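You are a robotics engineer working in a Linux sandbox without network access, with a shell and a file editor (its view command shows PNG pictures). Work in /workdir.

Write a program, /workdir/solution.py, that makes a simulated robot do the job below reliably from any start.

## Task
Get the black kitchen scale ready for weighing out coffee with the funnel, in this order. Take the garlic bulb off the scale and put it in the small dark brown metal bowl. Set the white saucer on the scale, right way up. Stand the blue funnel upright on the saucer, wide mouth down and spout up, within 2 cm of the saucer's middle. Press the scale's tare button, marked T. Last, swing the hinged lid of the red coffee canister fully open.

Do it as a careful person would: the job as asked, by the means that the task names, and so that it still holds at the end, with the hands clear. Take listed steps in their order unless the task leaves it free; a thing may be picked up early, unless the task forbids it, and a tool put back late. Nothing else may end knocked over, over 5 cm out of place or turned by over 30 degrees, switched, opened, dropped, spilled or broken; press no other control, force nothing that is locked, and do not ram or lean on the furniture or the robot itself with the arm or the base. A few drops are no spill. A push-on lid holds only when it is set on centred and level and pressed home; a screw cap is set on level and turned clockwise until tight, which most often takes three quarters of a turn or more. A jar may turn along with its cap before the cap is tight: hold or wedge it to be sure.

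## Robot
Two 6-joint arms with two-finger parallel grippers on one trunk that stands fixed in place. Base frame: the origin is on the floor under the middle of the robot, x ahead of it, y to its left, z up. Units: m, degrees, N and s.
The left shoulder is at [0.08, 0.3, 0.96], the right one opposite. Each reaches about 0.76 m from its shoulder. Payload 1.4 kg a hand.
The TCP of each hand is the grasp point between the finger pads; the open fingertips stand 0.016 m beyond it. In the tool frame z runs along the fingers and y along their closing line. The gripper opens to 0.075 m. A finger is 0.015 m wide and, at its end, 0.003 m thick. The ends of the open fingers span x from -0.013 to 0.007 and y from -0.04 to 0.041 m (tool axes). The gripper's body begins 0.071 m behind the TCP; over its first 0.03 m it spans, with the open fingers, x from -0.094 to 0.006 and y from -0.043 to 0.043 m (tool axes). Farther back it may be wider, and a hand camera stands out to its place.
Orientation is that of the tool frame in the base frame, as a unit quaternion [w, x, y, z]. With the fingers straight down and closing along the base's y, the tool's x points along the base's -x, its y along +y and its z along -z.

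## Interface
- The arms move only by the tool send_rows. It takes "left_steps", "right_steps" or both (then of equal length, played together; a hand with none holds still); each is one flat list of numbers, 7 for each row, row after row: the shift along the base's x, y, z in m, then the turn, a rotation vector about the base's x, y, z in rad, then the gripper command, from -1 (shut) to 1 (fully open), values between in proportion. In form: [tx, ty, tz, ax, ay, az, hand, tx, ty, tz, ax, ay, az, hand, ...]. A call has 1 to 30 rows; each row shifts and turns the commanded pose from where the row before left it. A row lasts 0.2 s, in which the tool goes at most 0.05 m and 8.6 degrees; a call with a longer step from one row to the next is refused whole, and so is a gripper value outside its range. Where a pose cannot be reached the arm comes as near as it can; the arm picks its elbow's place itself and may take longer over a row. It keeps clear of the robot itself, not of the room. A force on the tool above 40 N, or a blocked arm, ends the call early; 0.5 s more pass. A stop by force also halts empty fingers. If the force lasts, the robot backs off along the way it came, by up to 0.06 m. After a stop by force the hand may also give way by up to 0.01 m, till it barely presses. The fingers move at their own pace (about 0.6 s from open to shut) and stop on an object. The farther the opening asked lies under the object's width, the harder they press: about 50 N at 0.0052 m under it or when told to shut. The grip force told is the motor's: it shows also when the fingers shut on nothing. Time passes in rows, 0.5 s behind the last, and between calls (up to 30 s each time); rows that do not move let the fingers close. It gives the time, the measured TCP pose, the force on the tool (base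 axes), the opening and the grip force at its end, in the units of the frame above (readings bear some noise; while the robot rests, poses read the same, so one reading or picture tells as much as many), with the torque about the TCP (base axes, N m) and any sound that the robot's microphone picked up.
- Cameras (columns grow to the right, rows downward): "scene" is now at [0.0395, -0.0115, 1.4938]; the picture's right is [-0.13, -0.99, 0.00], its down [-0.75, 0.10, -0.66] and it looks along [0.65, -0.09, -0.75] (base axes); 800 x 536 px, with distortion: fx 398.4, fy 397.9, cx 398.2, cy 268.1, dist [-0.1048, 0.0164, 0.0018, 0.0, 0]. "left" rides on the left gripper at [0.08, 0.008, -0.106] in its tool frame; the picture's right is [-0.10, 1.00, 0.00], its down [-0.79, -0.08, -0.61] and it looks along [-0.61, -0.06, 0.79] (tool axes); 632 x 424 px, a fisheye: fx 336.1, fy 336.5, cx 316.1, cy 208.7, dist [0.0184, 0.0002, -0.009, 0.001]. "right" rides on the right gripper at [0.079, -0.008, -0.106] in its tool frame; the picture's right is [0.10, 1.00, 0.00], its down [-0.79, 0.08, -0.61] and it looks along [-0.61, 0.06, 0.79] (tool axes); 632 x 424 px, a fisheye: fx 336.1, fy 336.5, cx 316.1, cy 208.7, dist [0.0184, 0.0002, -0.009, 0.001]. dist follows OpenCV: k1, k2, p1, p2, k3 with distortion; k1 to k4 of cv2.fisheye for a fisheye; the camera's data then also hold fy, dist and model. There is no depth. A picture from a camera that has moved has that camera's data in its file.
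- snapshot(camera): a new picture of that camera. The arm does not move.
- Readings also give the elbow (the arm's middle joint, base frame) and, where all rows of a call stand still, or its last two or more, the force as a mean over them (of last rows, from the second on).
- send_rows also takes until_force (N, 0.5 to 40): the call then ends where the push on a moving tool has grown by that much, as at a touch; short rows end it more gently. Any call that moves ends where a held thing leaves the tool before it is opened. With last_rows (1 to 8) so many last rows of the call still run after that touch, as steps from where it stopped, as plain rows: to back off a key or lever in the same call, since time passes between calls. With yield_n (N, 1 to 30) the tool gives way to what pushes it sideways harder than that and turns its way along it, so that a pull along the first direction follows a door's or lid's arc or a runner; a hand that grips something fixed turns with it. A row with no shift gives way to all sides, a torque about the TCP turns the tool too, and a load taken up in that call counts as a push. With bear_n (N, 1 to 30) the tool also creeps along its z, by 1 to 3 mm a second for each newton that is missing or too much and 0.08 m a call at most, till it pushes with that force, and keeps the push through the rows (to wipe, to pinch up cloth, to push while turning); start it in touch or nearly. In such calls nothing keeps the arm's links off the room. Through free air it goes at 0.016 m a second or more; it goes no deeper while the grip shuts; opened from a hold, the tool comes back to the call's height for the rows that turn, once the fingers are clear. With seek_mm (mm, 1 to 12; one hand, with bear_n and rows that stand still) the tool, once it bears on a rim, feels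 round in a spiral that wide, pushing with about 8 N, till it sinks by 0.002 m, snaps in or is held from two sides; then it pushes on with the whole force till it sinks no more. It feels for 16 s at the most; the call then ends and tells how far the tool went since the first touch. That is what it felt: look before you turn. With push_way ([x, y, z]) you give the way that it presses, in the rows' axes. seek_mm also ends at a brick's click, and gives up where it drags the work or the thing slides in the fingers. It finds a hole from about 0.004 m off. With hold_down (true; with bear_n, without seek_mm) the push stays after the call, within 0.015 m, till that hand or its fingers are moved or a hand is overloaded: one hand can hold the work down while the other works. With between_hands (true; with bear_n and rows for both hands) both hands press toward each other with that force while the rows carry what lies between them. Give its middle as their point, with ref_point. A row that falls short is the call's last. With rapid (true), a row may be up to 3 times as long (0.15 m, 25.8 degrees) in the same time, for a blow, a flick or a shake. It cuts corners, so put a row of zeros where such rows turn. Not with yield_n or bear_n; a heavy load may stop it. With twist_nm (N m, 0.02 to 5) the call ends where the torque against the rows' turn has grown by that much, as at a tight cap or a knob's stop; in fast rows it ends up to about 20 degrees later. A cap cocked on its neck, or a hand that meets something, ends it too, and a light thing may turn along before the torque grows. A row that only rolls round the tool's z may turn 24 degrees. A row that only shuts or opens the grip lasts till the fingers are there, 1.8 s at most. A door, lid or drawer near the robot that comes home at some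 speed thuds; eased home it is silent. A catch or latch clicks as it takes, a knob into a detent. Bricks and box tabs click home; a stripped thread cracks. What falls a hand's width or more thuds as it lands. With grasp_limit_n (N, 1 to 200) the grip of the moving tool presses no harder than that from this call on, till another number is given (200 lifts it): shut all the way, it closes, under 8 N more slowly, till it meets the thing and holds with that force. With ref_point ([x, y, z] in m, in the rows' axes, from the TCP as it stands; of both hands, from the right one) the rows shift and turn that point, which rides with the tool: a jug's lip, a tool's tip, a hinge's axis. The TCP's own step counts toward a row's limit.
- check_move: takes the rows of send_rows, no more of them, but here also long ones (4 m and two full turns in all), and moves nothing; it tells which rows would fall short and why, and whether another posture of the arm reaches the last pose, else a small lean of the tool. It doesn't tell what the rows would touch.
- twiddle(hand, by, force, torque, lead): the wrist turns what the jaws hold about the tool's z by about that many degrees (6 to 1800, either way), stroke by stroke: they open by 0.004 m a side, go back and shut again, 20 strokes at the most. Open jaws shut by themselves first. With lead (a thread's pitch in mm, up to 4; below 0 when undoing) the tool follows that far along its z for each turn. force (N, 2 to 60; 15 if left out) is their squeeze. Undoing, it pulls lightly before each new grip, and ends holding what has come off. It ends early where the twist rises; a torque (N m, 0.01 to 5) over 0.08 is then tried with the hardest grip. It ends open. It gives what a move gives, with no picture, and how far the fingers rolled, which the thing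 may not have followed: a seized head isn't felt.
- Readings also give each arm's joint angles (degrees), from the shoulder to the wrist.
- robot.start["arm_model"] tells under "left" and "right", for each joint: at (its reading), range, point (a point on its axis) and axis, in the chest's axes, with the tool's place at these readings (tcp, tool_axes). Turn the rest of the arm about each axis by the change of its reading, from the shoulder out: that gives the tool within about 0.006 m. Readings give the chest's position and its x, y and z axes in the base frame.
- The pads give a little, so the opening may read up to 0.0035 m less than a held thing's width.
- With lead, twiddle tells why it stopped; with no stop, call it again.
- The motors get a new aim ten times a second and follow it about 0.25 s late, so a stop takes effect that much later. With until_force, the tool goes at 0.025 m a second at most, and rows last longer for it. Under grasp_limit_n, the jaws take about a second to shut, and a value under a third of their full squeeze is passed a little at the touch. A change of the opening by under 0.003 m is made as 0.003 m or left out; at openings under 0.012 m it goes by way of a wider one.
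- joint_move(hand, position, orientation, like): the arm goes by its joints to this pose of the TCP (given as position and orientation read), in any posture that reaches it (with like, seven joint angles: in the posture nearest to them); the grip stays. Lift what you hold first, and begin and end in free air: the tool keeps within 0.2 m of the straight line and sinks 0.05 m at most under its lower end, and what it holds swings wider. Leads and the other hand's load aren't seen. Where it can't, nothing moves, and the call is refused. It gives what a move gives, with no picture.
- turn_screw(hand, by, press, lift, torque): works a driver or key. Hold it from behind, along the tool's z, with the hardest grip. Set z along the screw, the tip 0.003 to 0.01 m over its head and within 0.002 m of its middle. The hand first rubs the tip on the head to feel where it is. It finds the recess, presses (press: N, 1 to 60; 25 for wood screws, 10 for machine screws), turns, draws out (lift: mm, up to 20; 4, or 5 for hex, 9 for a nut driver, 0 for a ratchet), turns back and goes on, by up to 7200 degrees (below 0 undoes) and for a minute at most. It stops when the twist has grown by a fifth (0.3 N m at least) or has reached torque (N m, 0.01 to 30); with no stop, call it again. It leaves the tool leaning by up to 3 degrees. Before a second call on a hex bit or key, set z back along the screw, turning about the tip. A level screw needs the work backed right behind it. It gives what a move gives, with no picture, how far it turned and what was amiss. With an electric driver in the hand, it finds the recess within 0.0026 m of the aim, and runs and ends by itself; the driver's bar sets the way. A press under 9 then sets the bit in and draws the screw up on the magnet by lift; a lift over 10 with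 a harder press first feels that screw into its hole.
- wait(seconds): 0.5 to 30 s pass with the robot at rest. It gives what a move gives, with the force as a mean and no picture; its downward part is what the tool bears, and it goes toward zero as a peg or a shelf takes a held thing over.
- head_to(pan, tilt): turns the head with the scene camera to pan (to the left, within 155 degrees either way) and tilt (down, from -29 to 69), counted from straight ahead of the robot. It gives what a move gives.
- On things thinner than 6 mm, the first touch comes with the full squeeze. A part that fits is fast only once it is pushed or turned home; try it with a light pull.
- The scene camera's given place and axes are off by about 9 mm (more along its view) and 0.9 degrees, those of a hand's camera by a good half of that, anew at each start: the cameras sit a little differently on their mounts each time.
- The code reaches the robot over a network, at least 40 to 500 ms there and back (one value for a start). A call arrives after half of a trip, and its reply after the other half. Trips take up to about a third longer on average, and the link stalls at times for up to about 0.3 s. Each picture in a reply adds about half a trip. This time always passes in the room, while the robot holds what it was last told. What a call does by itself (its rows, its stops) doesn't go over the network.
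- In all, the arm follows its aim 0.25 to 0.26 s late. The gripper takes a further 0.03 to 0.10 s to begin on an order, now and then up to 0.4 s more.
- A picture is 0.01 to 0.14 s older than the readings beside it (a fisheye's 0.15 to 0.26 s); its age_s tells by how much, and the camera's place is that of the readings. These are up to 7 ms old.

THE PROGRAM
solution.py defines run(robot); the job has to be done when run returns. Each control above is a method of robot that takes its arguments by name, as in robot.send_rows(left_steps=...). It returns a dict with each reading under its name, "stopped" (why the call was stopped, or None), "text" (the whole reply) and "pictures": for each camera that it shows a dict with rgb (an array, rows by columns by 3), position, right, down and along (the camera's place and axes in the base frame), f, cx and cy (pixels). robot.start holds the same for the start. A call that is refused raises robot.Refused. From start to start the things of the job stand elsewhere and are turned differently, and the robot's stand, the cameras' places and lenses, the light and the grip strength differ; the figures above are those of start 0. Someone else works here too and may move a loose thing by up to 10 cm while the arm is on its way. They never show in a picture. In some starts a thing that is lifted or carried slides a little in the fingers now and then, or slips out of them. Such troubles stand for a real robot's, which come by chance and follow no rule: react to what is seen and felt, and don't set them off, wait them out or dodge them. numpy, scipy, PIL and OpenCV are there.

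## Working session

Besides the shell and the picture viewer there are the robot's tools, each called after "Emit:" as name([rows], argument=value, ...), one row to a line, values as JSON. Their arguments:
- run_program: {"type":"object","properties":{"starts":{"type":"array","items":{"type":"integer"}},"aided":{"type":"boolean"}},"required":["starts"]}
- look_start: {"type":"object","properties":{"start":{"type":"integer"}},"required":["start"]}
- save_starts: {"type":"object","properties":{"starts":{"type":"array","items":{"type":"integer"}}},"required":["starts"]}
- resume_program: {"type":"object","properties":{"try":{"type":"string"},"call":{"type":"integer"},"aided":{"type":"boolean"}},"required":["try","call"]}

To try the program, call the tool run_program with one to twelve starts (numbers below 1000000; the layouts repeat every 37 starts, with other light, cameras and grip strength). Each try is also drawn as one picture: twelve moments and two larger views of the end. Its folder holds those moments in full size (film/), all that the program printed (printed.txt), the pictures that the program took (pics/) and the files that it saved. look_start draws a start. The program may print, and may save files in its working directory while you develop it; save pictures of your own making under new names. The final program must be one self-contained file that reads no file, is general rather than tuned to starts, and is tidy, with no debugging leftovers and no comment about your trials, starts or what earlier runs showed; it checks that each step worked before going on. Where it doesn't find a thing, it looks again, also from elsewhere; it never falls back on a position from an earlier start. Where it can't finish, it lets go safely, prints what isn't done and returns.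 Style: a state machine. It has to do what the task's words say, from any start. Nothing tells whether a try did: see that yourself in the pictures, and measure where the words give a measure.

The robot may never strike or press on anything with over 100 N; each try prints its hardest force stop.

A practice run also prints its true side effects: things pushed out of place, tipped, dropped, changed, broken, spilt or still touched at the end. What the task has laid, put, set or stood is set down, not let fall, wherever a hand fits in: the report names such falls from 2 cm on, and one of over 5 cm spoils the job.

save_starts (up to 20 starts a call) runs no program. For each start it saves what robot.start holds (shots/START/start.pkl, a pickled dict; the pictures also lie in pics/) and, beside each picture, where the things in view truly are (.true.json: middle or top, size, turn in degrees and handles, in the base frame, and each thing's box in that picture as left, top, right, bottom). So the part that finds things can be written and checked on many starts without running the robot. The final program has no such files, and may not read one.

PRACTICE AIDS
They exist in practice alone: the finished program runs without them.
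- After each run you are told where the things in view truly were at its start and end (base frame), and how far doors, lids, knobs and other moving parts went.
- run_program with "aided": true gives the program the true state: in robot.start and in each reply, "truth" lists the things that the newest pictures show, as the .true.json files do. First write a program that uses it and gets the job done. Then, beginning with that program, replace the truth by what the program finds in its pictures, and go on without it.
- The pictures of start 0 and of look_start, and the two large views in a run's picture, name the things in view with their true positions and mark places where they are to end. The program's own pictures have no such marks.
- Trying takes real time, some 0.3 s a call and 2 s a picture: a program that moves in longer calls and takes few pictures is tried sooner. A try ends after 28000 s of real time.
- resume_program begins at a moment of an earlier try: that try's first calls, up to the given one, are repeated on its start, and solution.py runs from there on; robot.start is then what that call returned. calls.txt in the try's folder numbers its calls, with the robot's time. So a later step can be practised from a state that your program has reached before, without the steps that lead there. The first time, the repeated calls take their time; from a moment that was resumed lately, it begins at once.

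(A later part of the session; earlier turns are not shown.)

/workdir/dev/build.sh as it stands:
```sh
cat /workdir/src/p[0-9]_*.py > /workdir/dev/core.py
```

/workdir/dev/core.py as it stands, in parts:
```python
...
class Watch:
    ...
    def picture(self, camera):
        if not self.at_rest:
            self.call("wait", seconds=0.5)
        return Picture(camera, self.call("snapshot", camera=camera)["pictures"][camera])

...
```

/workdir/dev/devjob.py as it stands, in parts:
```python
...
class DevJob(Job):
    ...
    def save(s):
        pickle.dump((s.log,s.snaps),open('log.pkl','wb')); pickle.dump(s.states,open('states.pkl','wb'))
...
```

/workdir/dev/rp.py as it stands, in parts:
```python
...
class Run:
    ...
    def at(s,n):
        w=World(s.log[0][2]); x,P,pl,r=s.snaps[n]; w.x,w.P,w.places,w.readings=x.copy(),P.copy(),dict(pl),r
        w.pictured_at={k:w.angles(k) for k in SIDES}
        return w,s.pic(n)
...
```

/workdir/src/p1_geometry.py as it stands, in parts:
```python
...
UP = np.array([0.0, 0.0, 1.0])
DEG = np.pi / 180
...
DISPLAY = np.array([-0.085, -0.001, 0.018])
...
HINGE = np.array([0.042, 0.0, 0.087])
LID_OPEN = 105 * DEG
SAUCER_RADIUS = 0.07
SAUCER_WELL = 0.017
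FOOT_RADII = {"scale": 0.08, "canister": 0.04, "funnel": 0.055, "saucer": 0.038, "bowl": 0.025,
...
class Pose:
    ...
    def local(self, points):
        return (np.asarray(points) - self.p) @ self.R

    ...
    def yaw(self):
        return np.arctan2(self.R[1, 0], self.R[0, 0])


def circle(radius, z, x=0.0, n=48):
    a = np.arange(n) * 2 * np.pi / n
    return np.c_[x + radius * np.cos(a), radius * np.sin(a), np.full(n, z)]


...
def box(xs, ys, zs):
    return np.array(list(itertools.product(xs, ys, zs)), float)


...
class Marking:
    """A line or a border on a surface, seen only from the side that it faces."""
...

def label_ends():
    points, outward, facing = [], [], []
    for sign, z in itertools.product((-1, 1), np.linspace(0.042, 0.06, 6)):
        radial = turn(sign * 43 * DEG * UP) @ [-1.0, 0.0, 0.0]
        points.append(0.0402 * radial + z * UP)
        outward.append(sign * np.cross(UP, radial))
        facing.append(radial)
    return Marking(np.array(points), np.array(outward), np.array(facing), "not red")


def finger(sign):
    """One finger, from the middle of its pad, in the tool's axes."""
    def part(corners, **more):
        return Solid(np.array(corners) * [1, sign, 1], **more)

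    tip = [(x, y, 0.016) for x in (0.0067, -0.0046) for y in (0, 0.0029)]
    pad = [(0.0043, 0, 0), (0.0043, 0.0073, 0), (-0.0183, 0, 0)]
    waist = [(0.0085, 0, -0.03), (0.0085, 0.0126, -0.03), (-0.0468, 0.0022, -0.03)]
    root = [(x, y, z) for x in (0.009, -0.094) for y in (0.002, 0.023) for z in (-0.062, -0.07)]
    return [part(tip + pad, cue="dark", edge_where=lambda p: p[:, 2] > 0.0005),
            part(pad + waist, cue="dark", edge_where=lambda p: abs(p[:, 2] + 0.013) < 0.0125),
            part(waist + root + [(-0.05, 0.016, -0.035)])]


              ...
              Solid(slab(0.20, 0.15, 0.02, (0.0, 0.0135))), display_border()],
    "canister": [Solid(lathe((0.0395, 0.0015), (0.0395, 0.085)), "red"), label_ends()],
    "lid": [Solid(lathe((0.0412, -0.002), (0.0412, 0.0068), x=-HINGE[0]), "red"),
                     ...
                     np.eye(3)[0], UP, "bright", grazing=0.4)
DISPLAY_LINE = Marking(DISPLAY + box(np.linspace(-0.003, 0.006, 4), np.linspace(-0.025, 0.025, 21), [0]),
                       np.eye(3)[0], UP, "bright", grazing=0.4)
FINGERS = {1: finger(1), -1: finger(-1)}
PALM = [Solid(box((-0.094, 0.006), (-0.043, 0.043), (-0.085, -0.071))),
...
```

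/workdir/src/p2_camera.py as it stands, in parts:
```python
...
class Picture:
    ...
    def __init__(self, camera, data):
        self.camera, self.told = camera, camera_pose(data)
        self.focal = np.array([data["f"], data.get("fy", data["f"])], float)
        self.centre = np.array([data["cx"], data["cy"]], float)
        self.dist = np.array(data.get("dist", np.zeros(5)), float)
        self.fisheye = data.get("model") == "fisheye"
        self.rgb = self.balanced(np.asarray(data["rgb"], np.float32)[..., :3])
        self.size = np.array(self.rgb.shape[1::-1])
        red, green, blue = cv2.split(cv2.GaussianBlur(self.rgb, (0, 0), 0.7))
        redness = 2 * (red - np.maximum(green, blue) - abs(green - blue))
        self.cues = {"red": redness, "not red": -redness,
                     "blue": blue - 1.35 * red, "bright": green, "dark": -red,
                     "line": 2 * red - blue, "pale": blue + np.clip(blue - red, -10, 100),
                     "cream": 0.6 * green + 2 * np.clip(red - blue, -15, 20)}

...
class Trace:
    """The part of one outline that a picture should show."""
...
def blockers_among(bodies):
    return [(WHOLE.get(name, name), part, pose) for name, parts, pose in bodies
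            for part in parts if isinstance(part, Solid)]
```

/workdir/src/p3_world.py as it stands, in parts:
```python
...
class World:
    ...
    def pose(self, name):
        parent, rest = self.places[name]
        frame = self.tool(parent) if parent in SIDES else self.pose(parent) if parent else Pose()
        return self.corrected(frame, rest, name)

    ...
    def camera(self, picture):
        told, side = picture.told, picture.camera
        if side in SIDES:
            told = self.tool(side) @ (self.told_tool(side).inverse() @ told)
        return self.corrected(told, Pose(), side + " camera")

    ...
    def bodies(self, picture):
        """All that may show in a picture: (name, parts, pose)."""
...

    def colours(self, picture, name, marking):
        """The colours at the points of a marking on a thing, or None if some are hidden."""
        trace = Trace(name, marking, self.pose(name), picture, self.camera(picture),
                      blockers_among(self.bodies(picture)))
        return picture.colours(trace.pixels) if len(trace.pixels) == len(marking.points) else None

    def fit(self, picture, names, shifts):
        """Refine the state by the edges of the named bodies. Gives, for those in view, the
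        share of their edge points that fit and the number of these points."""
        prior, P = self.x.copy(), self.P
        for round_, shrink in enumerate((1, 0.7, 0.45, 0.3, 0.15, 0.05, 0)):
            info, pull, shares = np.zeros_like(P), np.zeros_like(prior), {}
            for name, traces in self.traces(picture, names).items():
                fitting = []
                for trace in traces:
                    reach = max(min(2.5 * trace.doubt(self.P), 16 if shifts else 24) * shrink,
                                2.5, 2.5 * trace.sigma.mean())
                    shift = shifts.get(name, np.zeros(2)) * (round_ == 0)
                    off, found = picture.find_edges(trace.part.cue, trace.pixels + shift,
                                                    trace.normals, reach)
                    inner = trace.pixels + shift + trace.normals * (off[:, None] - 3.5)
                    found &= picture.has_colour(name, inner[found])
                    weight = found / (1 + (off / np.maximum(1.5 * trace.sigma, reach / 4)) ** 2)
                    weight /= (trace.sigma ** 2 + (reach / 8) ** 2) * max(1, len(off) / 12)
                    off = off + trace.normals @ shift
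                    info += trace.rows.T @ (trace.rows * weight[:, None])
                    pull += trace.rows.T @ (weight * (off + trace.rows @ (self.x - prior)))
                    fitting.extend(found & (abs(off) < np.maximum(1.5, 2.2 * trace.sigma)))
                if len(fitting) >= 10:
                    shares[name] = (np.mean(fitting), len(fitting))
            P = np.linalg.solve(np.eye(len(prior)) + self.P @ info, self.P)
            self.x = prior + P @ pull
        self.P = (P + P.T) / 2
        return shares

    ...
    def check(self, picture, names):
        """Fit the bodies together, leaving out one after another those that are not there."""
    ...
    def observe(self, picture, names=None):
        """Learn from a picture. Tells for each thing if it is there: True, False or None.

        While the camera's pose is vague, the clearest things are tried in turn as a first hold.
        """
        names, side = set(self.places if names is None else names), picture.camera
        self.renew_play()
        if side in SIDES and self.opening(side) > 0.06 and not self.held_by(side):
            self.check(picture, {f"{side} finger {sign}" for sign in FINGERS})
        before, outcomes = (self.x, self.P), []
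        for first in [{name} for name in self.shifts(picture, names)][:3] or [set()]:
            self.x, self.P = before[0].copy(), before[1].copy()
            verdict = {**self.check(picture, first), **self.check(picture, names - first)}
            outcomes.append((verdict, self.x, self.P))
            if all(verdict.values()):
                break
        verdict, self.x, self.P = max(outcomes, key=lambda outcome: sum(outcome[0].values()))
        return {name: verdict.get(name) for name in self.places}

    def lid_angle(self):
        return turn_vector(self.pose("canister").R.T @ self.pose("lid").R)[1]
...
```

View /workdir/runs/024_start19/film.png

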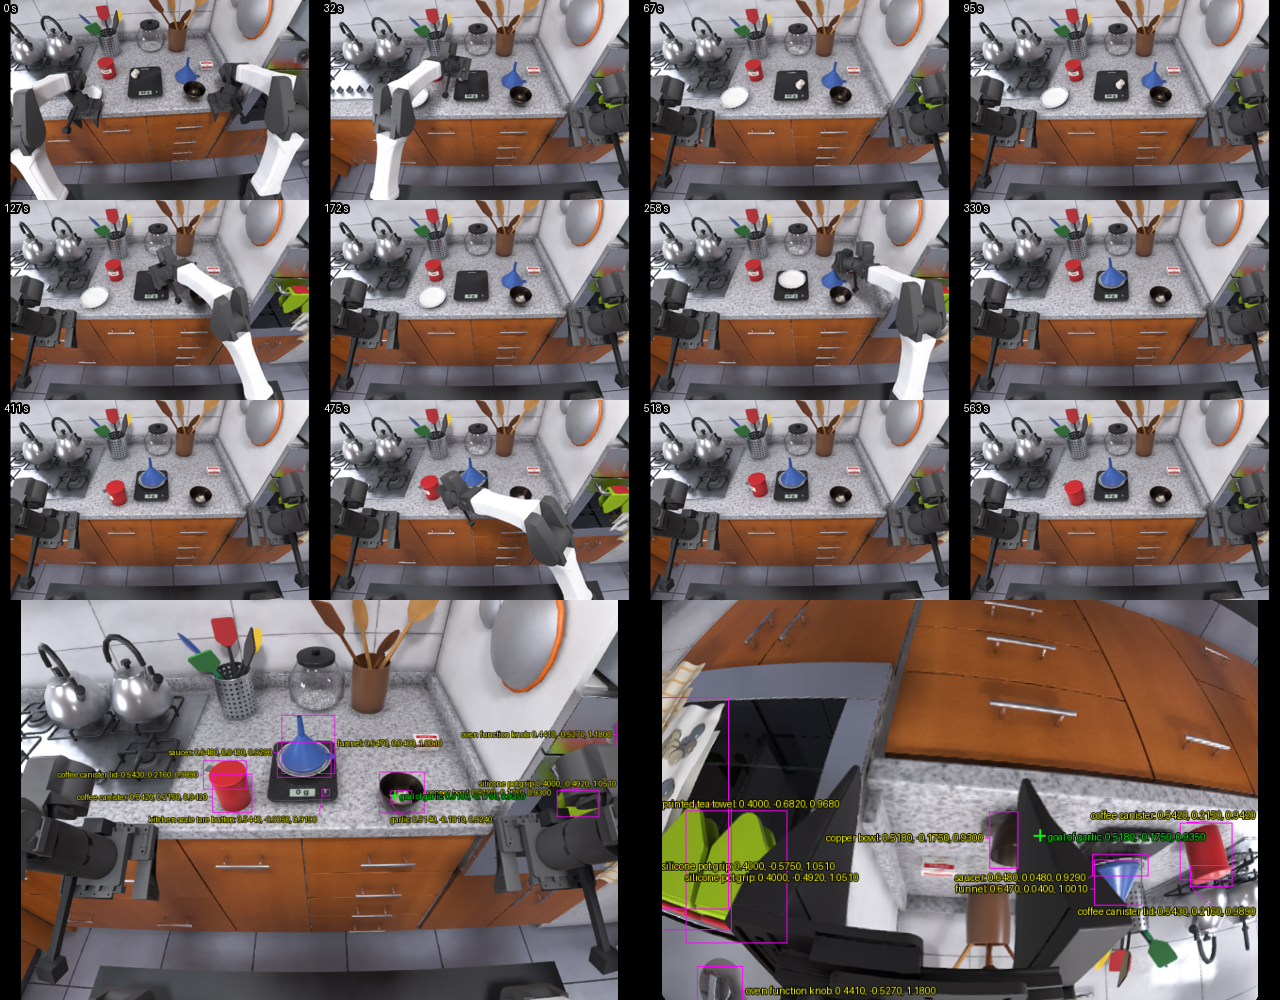

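```bash
cd /workdir/dev && cat mo.py && cat t24.py t25.py rp.py && python3 mo.py 024_start19 3 1 308 309 320 324 342 348
```

```text
import sys
from PIL import Image, ImageDraw
# mo.py RUN COLS SCALE n1 n2 ...   (overlays; a name is taken as a file)
import glob
run=glob.glob('/workdir/runs/'+sys.argv[1]+'*')[0]; cols=int(sys.argv[2]); sc=float(sys.argv[3]); ims=[]
for n in sys.argv[4:]:
    n,*crop=n.split(':')
    im=Image.open(f'{run}/o{int(n):03d}.png' if n.isdigit() else f'{run}/{n}').convert('RGB')
    if im.size==(632,424): im=im.rotate(180)
    if crop: im=im.crop(tuple(int(x) for x in crop[0].split(',')))
    elif im.size==(1600,1072): im=im.crop((168,150,1432,998))
    im=im.resize((int(im.width*sc),int(im.height*sc)),Image.LANCZOS); ImageDraw.Draw(im).text((3,3),n,fill=(255,255,0)); ims.append(im)
w=max(i.width for i in ims);h=max(i.height for i in ims)
M=Image.new('RGB',(w*cols,h*((len(ims)+cols-1)//cols)))
for k,i in enumerate(ims): M.paste(i,((k%cols)*w,(k//cols)*h))
M.save('/workdir/pics/m.png')
from rp import *
from devjob import desc
def world(run,n):
    R=Run(run); m=max(k for k in R.snaps if k<=n); w,pic=R.at(m); arms={s:Arm(s,w,None) for s in SIDES}
    return w,arms,Planner(w,arms)
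if __name__=='__main__':
  w,arms,P=world('023_start7',333); arm=arms['left']; arm.opening=0
  def under_lid(R, angle):
    point = HINGE + turn([0, angle, 0]) @ [-0.068, 0.0, -0.006]
    return Pose(w.pose("canister")(point) - R @ FINGERTIP, R)
  for R in list(P.attitudes(arm, w.pose("lid").p, (85, 80, 75, 70), (90, -90)))[:12]:
    p=under_lid(R,18*DEG); q=p.shifted(-.09*level(R[:,2]))
    print(desc(p),arm.clearance([p,under_lid(R,110*DEG)],0,['canister']),arm.clearance([q],0))
from rp import *
def before(R,n):
    m=max(k for k in R.snaps if k<n); w,_=R.at(m); w.readings=R.snaps[n][3]; return w,R.pic(n)
if __name__=='__main__':
  R=Run('023_start2'); w,pic=before(R,6)
  names=set(w.places)|{'right finger 1','right finger -1'}
  for name,traces in w.traces(pic,names).items():
    if not traces: continue
    doubt=max(np.einsum("ni,ij,nj->n", t.rows, w.P, t.rows).max() for t in traces)**.5
    print(name,sum(len(t.pixels) for t in traces),'doubt %.0f'%doubt,*pic.best_shift(traces,int(min(3*doubt,60))))
  f=w.fit
  def fit(p,n,s):
    r=f(p,n,s); print({k:(round(float(v[0]),2),v[1]) for k,v in r.items()}); return r
  w.fit=fit; print(w.observe(pic))
import pickle,glob,sys,copy
from core import *
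from viz import *
np.set_printoptions(precision=2,suppress=True,linewidth=170)
class Run:
    def __init__(s,run):
        s.dir=glob.glob('/workdir/runs/'+run+'*')[0]; s.log,s.snaps=pickle.load(open(s.dir+'/log.pkl','rb'))
    def pic(s,n):
        c,a,r=s.log[n]; return Picture(a['camera'],r['pictures'][a['camera']])
    def at(s,n):
        w=World(s.log[0][2]); x,P,pl,r=s.snaps[n]; w.x,w.P,w.places,w.readings=x.copy(),P.copy(),dict(pl),r
        w.pictured_at={k:w.angles(k) for k in SIDES}
        return w,s.pic(n)
def detail(w,pic,name):
    for t in w.traces(pic,{name})[name]:
        off,found=pic.find_edges(t.part.cue,t.pixels,t.normals,5)
        print(' ',t.part.cue,len(off),'sig',t.sigma.mean().round(2),' '.join('%.1f'%o if f else '-' for o,f in zip(off[::2],found[::2])))
```

View /workdir/pics/m.png

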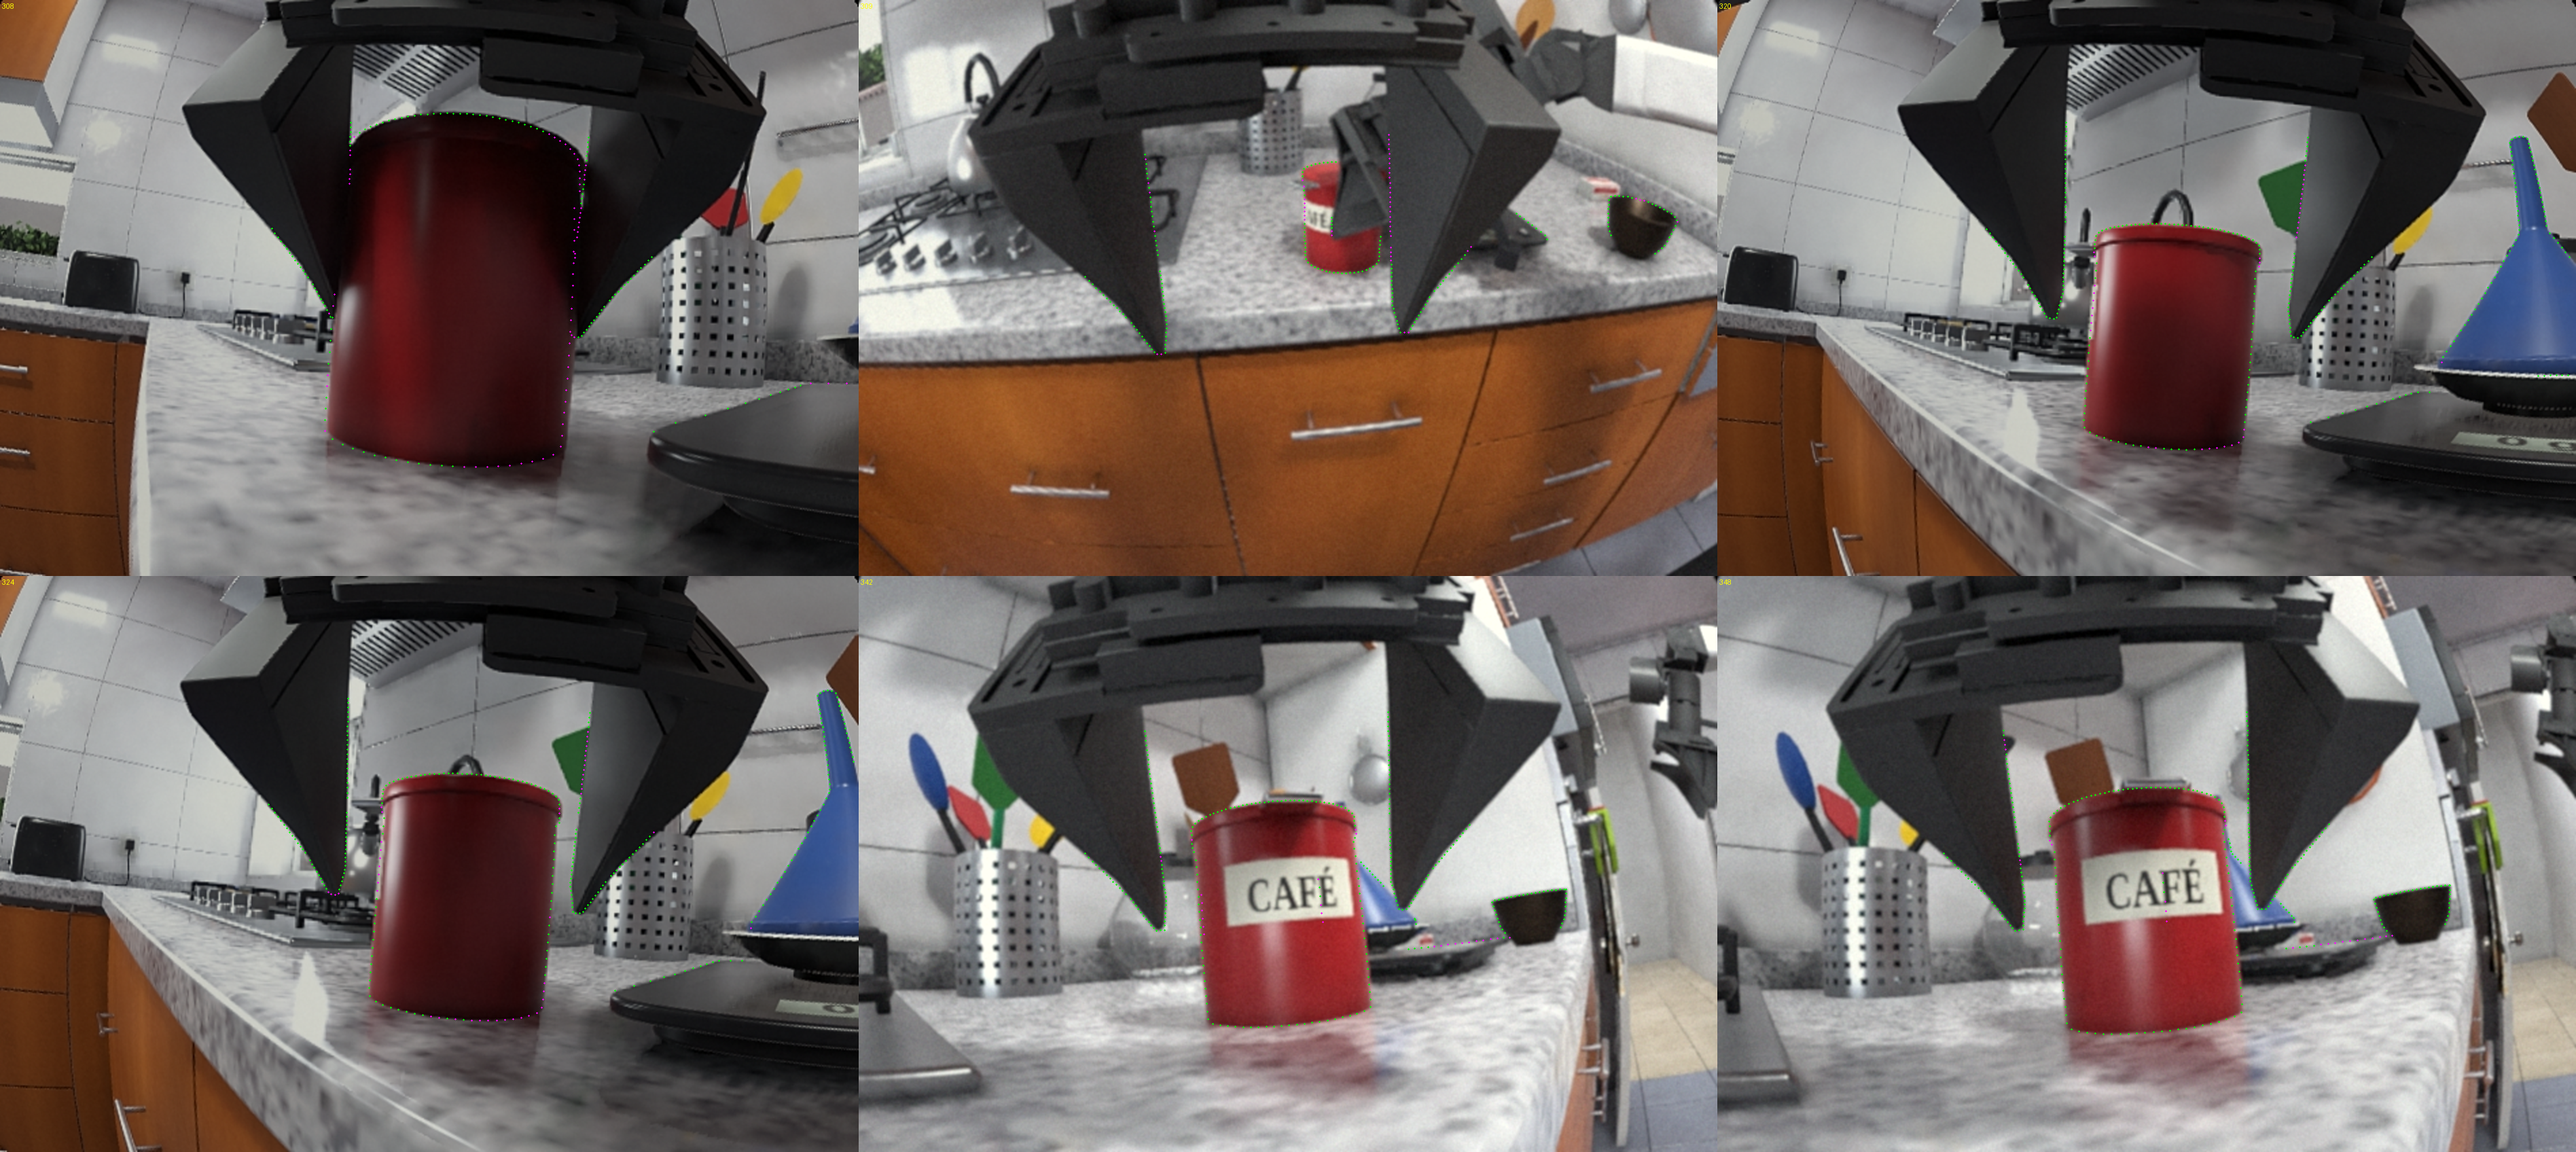

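```bash
cd /workdir && for s in 15 19 23 29 3; do echo "--- $s"; grep -B4 -A7 "is not where" runs/024_start$s/debug.txt | grep -E "look|search|Setback|grip" | cut -c1-170; done; grep -h " look " runs/024_*/debug.txt | grep -o " [a-z]*X" | sort | uniq -c; grep -h " look " runs/024_*/debug.txt | wc -l
```

```text
--- 15
 #53 look left  can+(-1 1 0)y0/0 sca+(0 0 -0) sau+(-2 -1 -0) fun+(2 1 -0) bow+(2 -2 0) lid+0/-0 
 #56 look left  can+(-1 1 0)y0/0 sca+(0 0 -0) sauX(-38 63 -0) fun+(2 1 -0) lid+0/-0 
 #57 look scene  can+(-1 1 0)y0/0 sca+(0 0 -0) sauX(-38 63 -0) fun+(2 1 -0) bow+(2 -2 0) lid+0/-0 
Setback: the saucer is not where it was.
 #59 grip 0.075 0.1 0.075 0.0
 #62 look scene  can+(-1 1 0)y0/0 sca+(0 0 -0) sauX(-38 63 -0) fun+(2 1 0) bow+(2 -2 0) lid+0/-0 
 #62 search saucer True 1.7s  sau+(-1 -0 -0)
 #63 look left  can+(-1 1 0)y0/0 sca+(0 0 -0) sau+(-1 -0 -0) fun+(1 1 0) bow+(2 -2 0) lid+0/-0 
--- 19
 #58 look right  can+(1 1 -1)y-1/0 sca+(0 0 -0) sau+(-0 1 -0) fun+(-0 -0 0) garX(4 -0 -0) 
 #59 look scene  can+(1 1 -1)y-1/0 sca+(0 0 -0) sau+(0 1 -0) lid+0/-0 
Setback: the garlic is not where it was.
 #64 look scene  can+ sca+ sau+(1 1 -0) fun+(-1 -0 0) bow+(0 -1 1) gar+(4 -0 -0) lid+0/-0 
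 #65 look right  can+ sca+ sau+(1 1 -0) fun+(-1 -0 -0) bow+(0 -1 1) gar+(3 -0 0) lid+0/-0 
 #68 look right  can+(1 1 -1)y-1/0 sca+(0 0 -0) sau+(1 1 -0) fun+(-1 -0 -0) gar+(4 -0 -0) lid+0/-0 
 #110 look left  can+ sca+ sau+(1 2 -0) fun+(-1 -0 -0) bow+(-1 -1 1) lid+0/-0 
 #113 look left  can+(1 1 -1)y-1/0 sca+(0 0 -0) sauX(1 90 -0) lid+0/-0 
 #114 look scene  can+(1 1 -1)y-1/0 sca+(0 0 -0) sauX(1 90 -1) fun+(-1 -0 -0) bow+(-1 -1 1) lid+0/-0 
Setback: the saucer is not where it was.
 #116 grip 0.0746 0.2 0.0749 0.1
 #119 look scene  can+ sca+ sauX(1 90 -1) fun+(-1 -0 -0) bow+(-1 -1 1) lid+0/-0 
 #119 search saucer True 1.4s  sau+(0 1 -0)
 #120 look left  can+ sca+ sau+(0 1 -0) fun+(-1 -0 -0) bow+(-1 -1 1) lid+0/-0 
--- 23
 #15 look right  can+(3 3 -0)y1/0 sca+(0 0 0) sau+(-0 0 -0) fun+(1 -0 -1) garX(3 2 1) lid+0/-0 
 #16 look scene  can+(2 2 -0)y1/0 sca+(0 0 0) sau+(-0 1 -0) lid+0/-0 
Setback: the garlic is not where it was.
 #21 look scene  can+ sca+ sau+(0 1 -0) fun+(1 -0 -0) bow+(1 -1 0) gar+(3 2 1) lid+0/-0 
 #22 look right  can+ sca+ sau+(0 1 -0) fun+(1 -0 -0) bow+(1 -1 0) gar+(3 2 1) lid+0/-0 
 #25 look right  can+(2 2 -0)y0/0 sca+(0 0 0) sau+(-0 1 -0) fun+(1 -0 -1) gar+(3 2 1) lid+0/-0 
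--- 29
 #274 look left  canX(-5 2 -1)y-46/-48 sca+(0 0 -0) bow+(1 -1 0) lid+0/0 
 #275 look scene  canX(-5 2 -1)y-46/-48 bow+(1 -1 0) 
Setback: the canister is not where it was.
 #277 grip 0.046 0.0 0.075 0.0
 #280 grip 0.075 0.0 0.075 0.0
 #284 look scene  can+(-1 2 -1)y-46/-52 sca+(0 0 -0) sau+(1 0 -1) fun+(-1 -4 4)L3/3 bow+(1 -1 0) lid+0/-0 
--- 3
 #15 look right  can+(-1 1 -0)y0/0 sca+(0 0 -0) sau+(-3 -2 0) fun+(2 0 -0) garX(3 -1 0) 
 #16 look scene  can+(-0 1 -0)y1/0 sca+(0 0 -0) sau+(-2 -0 0) bow+(2 -2 0) lid+0/-0 
Setback: the garlic is not where it was.
 #21 look scene  can+ sca+ sau+(-2 -0 0) fun+(1 0 -0) bow+(2 -2 0) gar+(4 -1 0) lid+0/-0 
 #22 look right  can+ sca+ sau+(-2 -0 0) fun+(2 0 -0) bow+(2 -2 0) 
 #25 look right  can+(-0 1 -0)y1/0 sca+(0 0 -0) sau+(-2 -0 0) fun+(2 0 -0) gar+(4 -1 0) 
     23  bowX
     11  canX
     19  funX
      4  garX
     24  lidX
     10  sauX
      9  scaX
711
```

```bash
cd /workdir && sed -n '/#2[5-7][0-9] /p' runs/024_start29/debug.txt | cut -c1-150; cd dev; python3 - <<'E'
import glob
from PIL import Image, ImageDraw
L=[('024_start19',58),('024_start23',15),('024_start3',15),('024_start29',270),('024_start29',274),('024_start29',275)]
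ims=[]
for r,n in L:
    f=f'/workdir/runs/{r}/o{n:03d}.png'
    try: im=Image.open(f).convert('RGB')
    except Exception as e: print(e); continue
    if im.size==(1600,1072): im=im.crop((168,150,1432,998))
    im=im.resize((843,566)); ImageDraw.Draw(im).text((3,3),f'{r} {n}',fill=(255,255,0)); ims.append(im)
M=Image.new('RGB',(843*3,566*2))
for k,i in enumerate(ims): M.paste(i,((k%3)*843,(k//3)*566))
M.save('/workdir/pics/m.png')
E
```

```text
 #251 look right  can+(-2 -1 -1)y-48/-48 sca+(0 0 -0) lid+0/-0 
 #252 t368 r -> (479 205 950) h64 t58 r0  err [ 2. -2.  2.] 0.5deg lead [-2.  1. -7.] w74.7
 #253 grip 0.075 0.1 0.0745 2.6
 #254 grip 0.075 0.0 0.074 32.7
 #256 look right  can+(-2 0 -1)y-47/-47 sca+(0 0 -0) lid+0/0 
 #257 look left  can+(-2 0 -1)y-46/-47 sca+(0 0 -0) bow+(1 -1 0) lid+0/0 
 #258 t376 l -> (412 306 1041) h-45 t46 r0 via1 err [ -4.  -1. -15.] 0.6deg lead [ 4.  1. 15.] w46.0
 #260 look left  can+(-2 -1 -1)y-46/-47 bow+(1 -1 0) lid+0/0 
 #261 t380 l -> (425 294 1024) h-46 t46 r0  err [-1.  0. -0.] 0.4deg lead [ 5.  1. 16.] w46.0
 #263 look left  can+(-2 -1 -1)y-46/-47 bow+(1 -1 0) lid+0/0 
 #264 t383 l -> (437 281 1007) h-46 t46 r0  err [4. 1. 5.] 0.6deg lead [ 0.  0. 10.] w46.0
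 #265 t384 l -> (437 281 1007) h-46 t46 r0  err [-1.  0. -6.] 0.8deg lead [ 1. -0. 17.] w46.0
 #266 t385 l -> (437 281 1007) h-46 t46 r0  err [-1. -0. -6.] 0.8deg lead [ 2.  0. 23.] w46.0
 #267 t386 l -> (437 281 1007) h-46 t46 r0  err [2. 0. 1.] 0.3deg lead [ 0.  0. 21.] w46.0
 #269 look left  can+(-2 -1 -1)y-46/-47 bow+(1 -1 0) lid+0/0 
 #270 t389 l -> (449 267 989) h-46 t46 r0  err [-1.  2. 13.] 1.5deg lead [ 1. -2.  8.] w46.0
 #271 t390 l -> (449 267 989) h-46 t46 r0  err [1. 1. 7.] 1.0deg lead [ 0. -3.  2.] w46.0
 #272 t392 l -> (449 267 989) h-46 t46 r0  err [ 0.  1. -0.] 0.3deg lead [ 0. -4.  2.] w46.0
 #274 look left  canX(-5 2 -1)y-46/-48 sca+(0 0 -0) bow+(1 -1 0) lid+0/0 
 #275 look scene  canX(-5 2 -1)y-46/-48 bow+(1 -1 0) 
 #276 t397 l -> (413 308 1042) h-46 t46 r-0  err [ -0.  -2. -21.] 0.9deg lead [ 0.  2. 21.] w46.0
 #277 grip 0.046 0.0 0.075 0.0
 #278 t401 r -> (452 136 962) h64 t58 r0  err [ 0.  2. -9.] 1.1deg lead [-0. -2.  9.] w75.0
 #279 t403 l -> (230 300 1050) h0 t22 r0 via1 err [  1.  -1. -16.] 0.7deg lead [-1.  1. 16.] w46.0
[Errno 2] No such file or directory: '/workdir/runs/024_start29/o270.png'
```

View /workdir/pics/m.png

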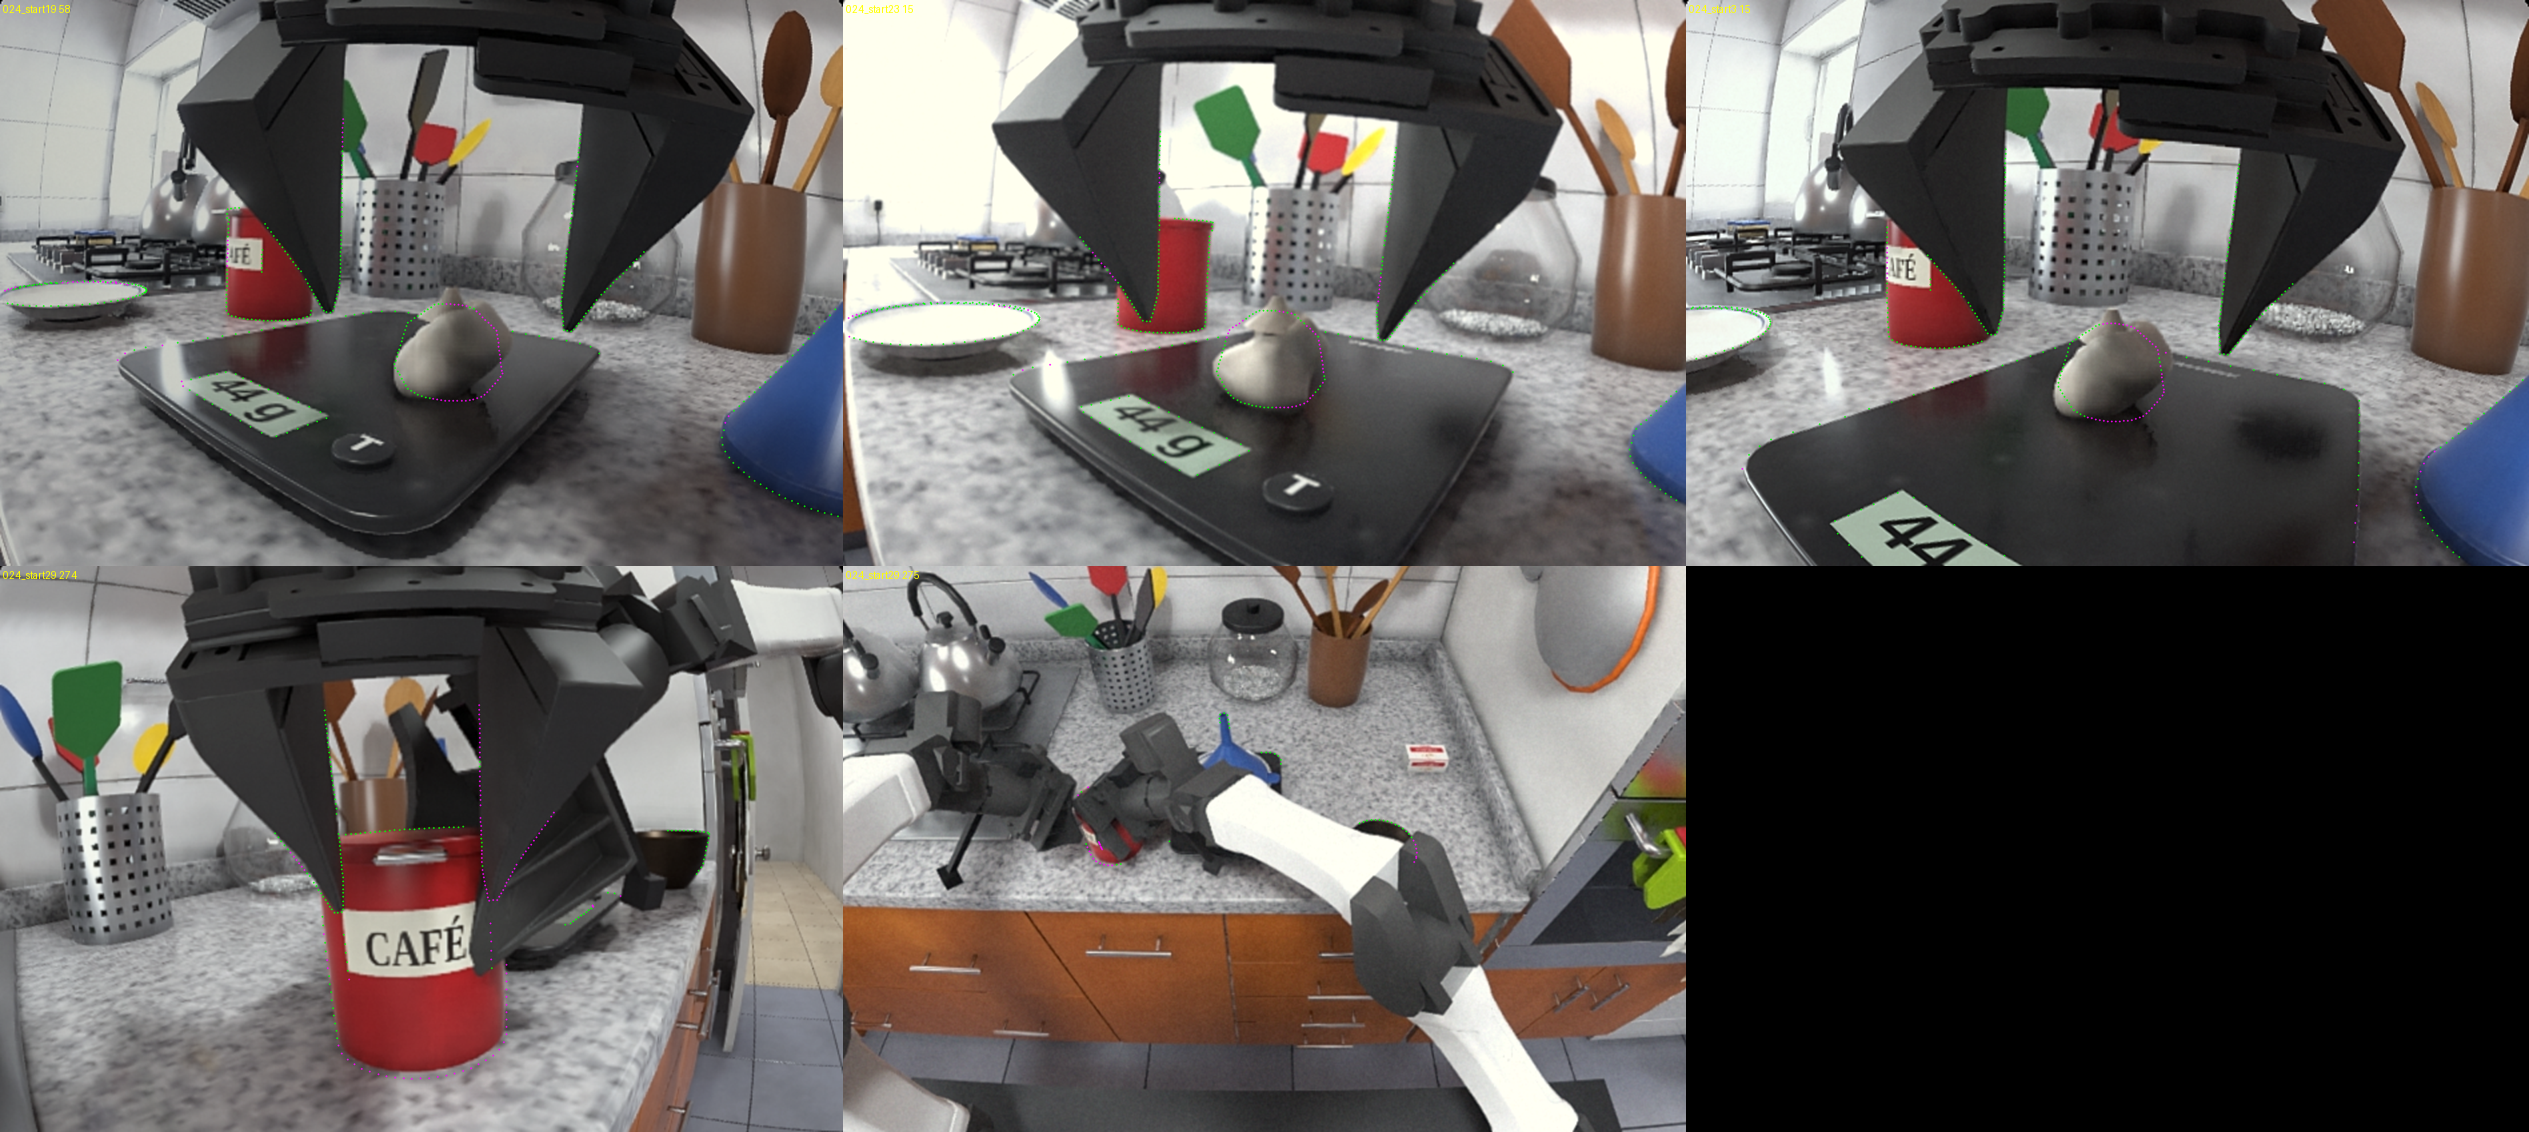

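```bash
cd /workdir && python3 - <<'E'
import re
p='src/p1_geometry.py'; s=open(p).read()
a=s.index('def label_ends():'); b=s.index('def finger(sign):')
s=s[:a]+s[b:]
s=s.replace('''(0.0395, 0.085)), "red"), label_ends()],''','''(0.0395, 0.085)), "red")],''')
old=s[s.index('DISPLAY_LINE = '):s.index('FINGERS = ')]
new='''DISPLAY_LINE = Marking(box(np.linspace(-0.003, 0.006, 4), np.linspace(-0.025, 0.025, 21), [0])
                       + DISPLAY, np.eye(3)[0], UP, "bright", grazing=0.4)
LABEL_BAND = Marking(np.vstack([circle(0.04, z, n=180) for z in (0.042, 0.051, 0.06)]),
                     UP, np.tile(circle(1.0, 0.0, n=180), (3, 1)), "red", grazing=0.3)
'''
s=s.replace(old,new)
s=s.replace('''LID_OPEN = 105 * DEG
''','''LID_OPEN = 105 * DEG
LABEL_HALF_WIDTH = 43 * DEG
''')
open(p,'w').write(s)
p='src/p2_camera.py'; s=open(p).read()
s=s.replace('''        redness = 2 * (red - np.maximum(green, blue) - abs(green - blue))
        self.cues = {"red": redness, "not red": -redness,
''','''        self.cues = {"red": 2 * (red - np.maximum(green, blue) - abs(green - blue)),
''')
open(p,'w').write(s)
p='src/p3_world.py'; s=open(p).read()
old=s[s.index('    def colours(self, picture, name, marking):'):s.index('    def fit(self, picture, names, shifts):')]
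new='''    def trace(self, picture, name, marking):
        return Trace(name, marking, self.pose(name), picture, self.camera(picture),
                     blockers_among(self.bodies(picture)))

    def colours(self, picture, name, marking):
        """The colours at the points of a marking on a thing, or None if some are hidden."""
        pixels = self.trace(picture, name, marking).pixels
        return picture.colours(pixels) if len(pixels) == len(marking.points) else None

    def find_label(self, picture):
        """Refine the round canister's turn by its white label, which lies under the tab."""
        trace = self.trace(picture, "canister", LABEL_BAND)
        if len(trace.pixels) < 30:
            return
        red, green, _ = picture.colours(trace.pixels).T
        votes = 1.0 * (green > 0.65 * np.maximum(red, np.percentile(red, 70))) - (green < 0.5 * red)
        turns = np.arange(-180, 180, 0.5) * DEG
        bearings = np.arctan2(-trace.local[:, 1], -trace.local[:, 0])
        score = (np.cos(bearings - turns[:, None]) > np.cos(LABEL_HALF_WIDTH)) @ votes
        row, s = np.zeros(len(self.x)), self.slots["canister"]
        row[s] = self.pose("canister").J[5, s]
        self.P += np.outer(row, row) * (0.7 * DEG) ** 2
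        variance = row @ self.P @ row
        odds = np.exp(0.4 * (score - score.max())) * (np.exp(-turns ** 2 / (2 * variance)) + 1e-5)
        odds[abs(turns - turns[np.argmax(odds)]) > 30 * DEG] = 0
        mean = np.average(turns, weights=odds)
        gain = self.P @ row / variance
        self.x += gain * mean
        self.P += np.outer(gain, gain) * (np.average((turns - mean) ** 2, weights=odds) - variance)

'''
s=s.replace(old,new)
s=s.replace('''        return {name: verdict.get(name) for name in self.places}

    def lid_angle''','''        if verdict.get("canister"):
            self.find_label(picture)
        return {name: verdict.get(name) for name in self.places}

    def lid_angle''')
open(p,'w').write(s)
E
sh dev/build.sh; cd dev; cat > t27.py <<'E'
# label-based yaw on all logged pictures, from a wrong and a vague prior
from rp import *
import sys
def truth(R,n):
    for m in range(n,-1,-1):
        t=R.log[m][2].get('truth')
        if t:
            t=t['things'] if isinstance(t,dict) else t
            return {o['name']:o for o in t}
wrap=lambda a:(a+180)%360-180
for run in sys.argv[1:]:
    R=Run(run); out=[]
    for n in sorted(R.snaps):
        if R.log[n][0]!='snapshot': continue
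        t=truth(R,n).get('coffee canister')
        if not t: continue
        w,pic=R.at(n)
        if 'canister' not in w.places: continue
        if not w.check(pic,{'canister'}).get('canister'): continue
        s=w.slots['canister']; row=np.zeros(len(w.x)); row[s]=w.pose('canister').J[5,s]
        w.P+=np.outer(row,row)*(30*DEG)**2
        w.find_label(pic)
        sig=np.sqrt(row@w.P@row)/DEG
        e=wrap(w.pose('canister').yaw()/DEG-t['yaw']-90)
        out.append((n,pic.camera[0],e,sig))
    good=[o for o in out if o[3]<4]
    print(run,len(out),len(good),' '.join('%s mean %.1f sd %.1f sig %.1f;'%(c,np.mean([o[2] for o in good if o[1]==c]),np.std([o[2] for o in good if o[1]==c]),np.mean([o[3] for o in good if o[1]==c])) for c in 'slr' if any(o[1]==c for o in good)))
    print('   bad',' '.join('%d%s:%.0f±%.1f'%o for o in out if abs(o[2])>max(4,2.5*o[3])))
E
python3 t27.py 024_start19 024_start22 024_start23 024_start29 024_start3 024_start7 024_start8 024_start15 023_start0 023_start2
```

```text
024_start19 72 0 
   bad 
024_start22 64 0 
   bad 
024_start23 61 0 
   bad 
024_start29 84 0 
   bad 
024_start3 57 0 
   bad 
024_start7 67 0 
   bad 
024_start8 62 0 
   bad 
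024_start15 67 0 
   bad 
023_start0 86 0 
   bad 
023_start2 75 0 
   bad 
```

```bash
cd /workdir/dev && cat > t28.py <<'E'
from rp import *
R=Run('024_start19')
for n in (236,342):
    w,pic=R.at(n)
    tr=w.trace(pic,'canister',LABEL_BAND); print(len(tr.pixels))
    c=pic.colours(tr.pixels); print(c[::12].T.round(0))
    s=w.slots['canister']; print(w.pose('canister').J[5,s])
E
python3 t28.py
```

```text
0
[]
[0. 0. 0. 0. 0. 1.]
0
[]
[0. 0. 0. 0. 0. 1.]
```

```bash
cd /workdir && sed -i 's/(3, 1)), "red", grazing=0.3)/(3, 1)), "bright", grazing=0.3)/' src/p1_geometry.py && sh dev/build.sh && cd dev && python3 t27.py 024_start19 024_start22 024_start23 024_start29 024_start3 024_start7 024_start8 024_start15 023_start0 023_start2
```

```text
024_start19 72 24 s mean -2.7 sd 0.8 sig 3.5; l mean -0.2 sd 1.2 sig 2.8; r mean 21.5 sd 3.9 sig 2.9;
   bad 294r:23±3.1 299r:25±3.0 302r:27±2.9 320r:18±3.1 324r:20±2.6 329r:16±2.7
024_start22 64 22 s mean -1.1 sd 0.6 sig 2.9; l mean -0.2 sd 0.8 sig 2.8; r mean 13.4 sd 13.3 sig 3.1;
   bad 204r:21±2.9 210r:22±2.7 215r:26±3.1 265r:29±2.9
024_start23 61 15 s mean -1.2 sd 0.9 sig 2.7; l mean -0.9 sd 0.9 sig 3.2; r mean 16.9 sd 14.8 sig 3.2;
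   bad 242r:23±4.4 245r:28±3.1 249r:28±3.2 295r:31±2.9
024_start29 84 33 s mean -0.3 sd 1.0 sig 2.9; l mean 1.0 sd 0.9 sig 3.0; r mean 14.0 sd 12.2 sig 3.5;
   bad 243r:19±3.4 247r:21±3.5 251r:26±3.1 288r:22±3.9 294r:24±3.2 299r:25±3.6 353r:24±2.8
024_start3 57 11 s mean -1.2 sd 0.2 sig 2.5; l mean 2.6 sd 0.0 sig 3.7; r mean 24.4 sd 2.5 sig 2.9;
   bad 34r:-25±9.8 40r:-30±9.5 223r:21±3.0 226r:23±2.9 230r:28±3.0 281r:25±2.6
024_start7 67 26 s mean 0.1 sd 0.5 sig 2.8; l mean 1.3 sd 0.4 sig 2.9; r mean 4.7 sd 10.7 sig 3.2;
   bad 41r:-24±9.6 200r:23±2.7 259r:29±2.8
024_start8 62 22 s mean -1.0 sd 0.6 sig 3.0; l mean -0.7 sd 0.8 sig 3.1; r mean 6.5 sd 12.5 sig 3.2;
   bad 201r:22±2.9 264r:30±2.8
024_start15 67 26 s mean -2.2 sd 0.7 sig 2.8; l mean 0.4 sd 0.4 sig 3.3; r mean 12.3 sd 13.7 sig 3.2;
   bad 221r:22±2.8 227r:23±2.8 231r:29±3.1 279r:30±2.8
023_start0 86 23 s mean -1.7 sd 0.5 sig 3.5; l mean -0.6 sd 0.1 sig 2.8; r mean 26.3 sd 9.3 sig 2.9;
   bad 74r:-28±8.4 256r:27±2.9 261r:28±2.8 264r:33±2.6 312r:27±2.9 316r:29±2.8 319r:33±2.6 368r:26±2.9 373r:28±2.8 377r:30±3.0 423r:32±2.6
023_start2 75 26 s mean -1.1 sd 1.0 sig 2.8; l mean 1.0 sd 0.8 sig 2.1; r mean 10.2 sd 12.4 sig 3.5;
   bad 188r:-33±11.4 222l:47±9.1 269r:23±3.0 273r:24±3.3 321r:26±3.0
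```

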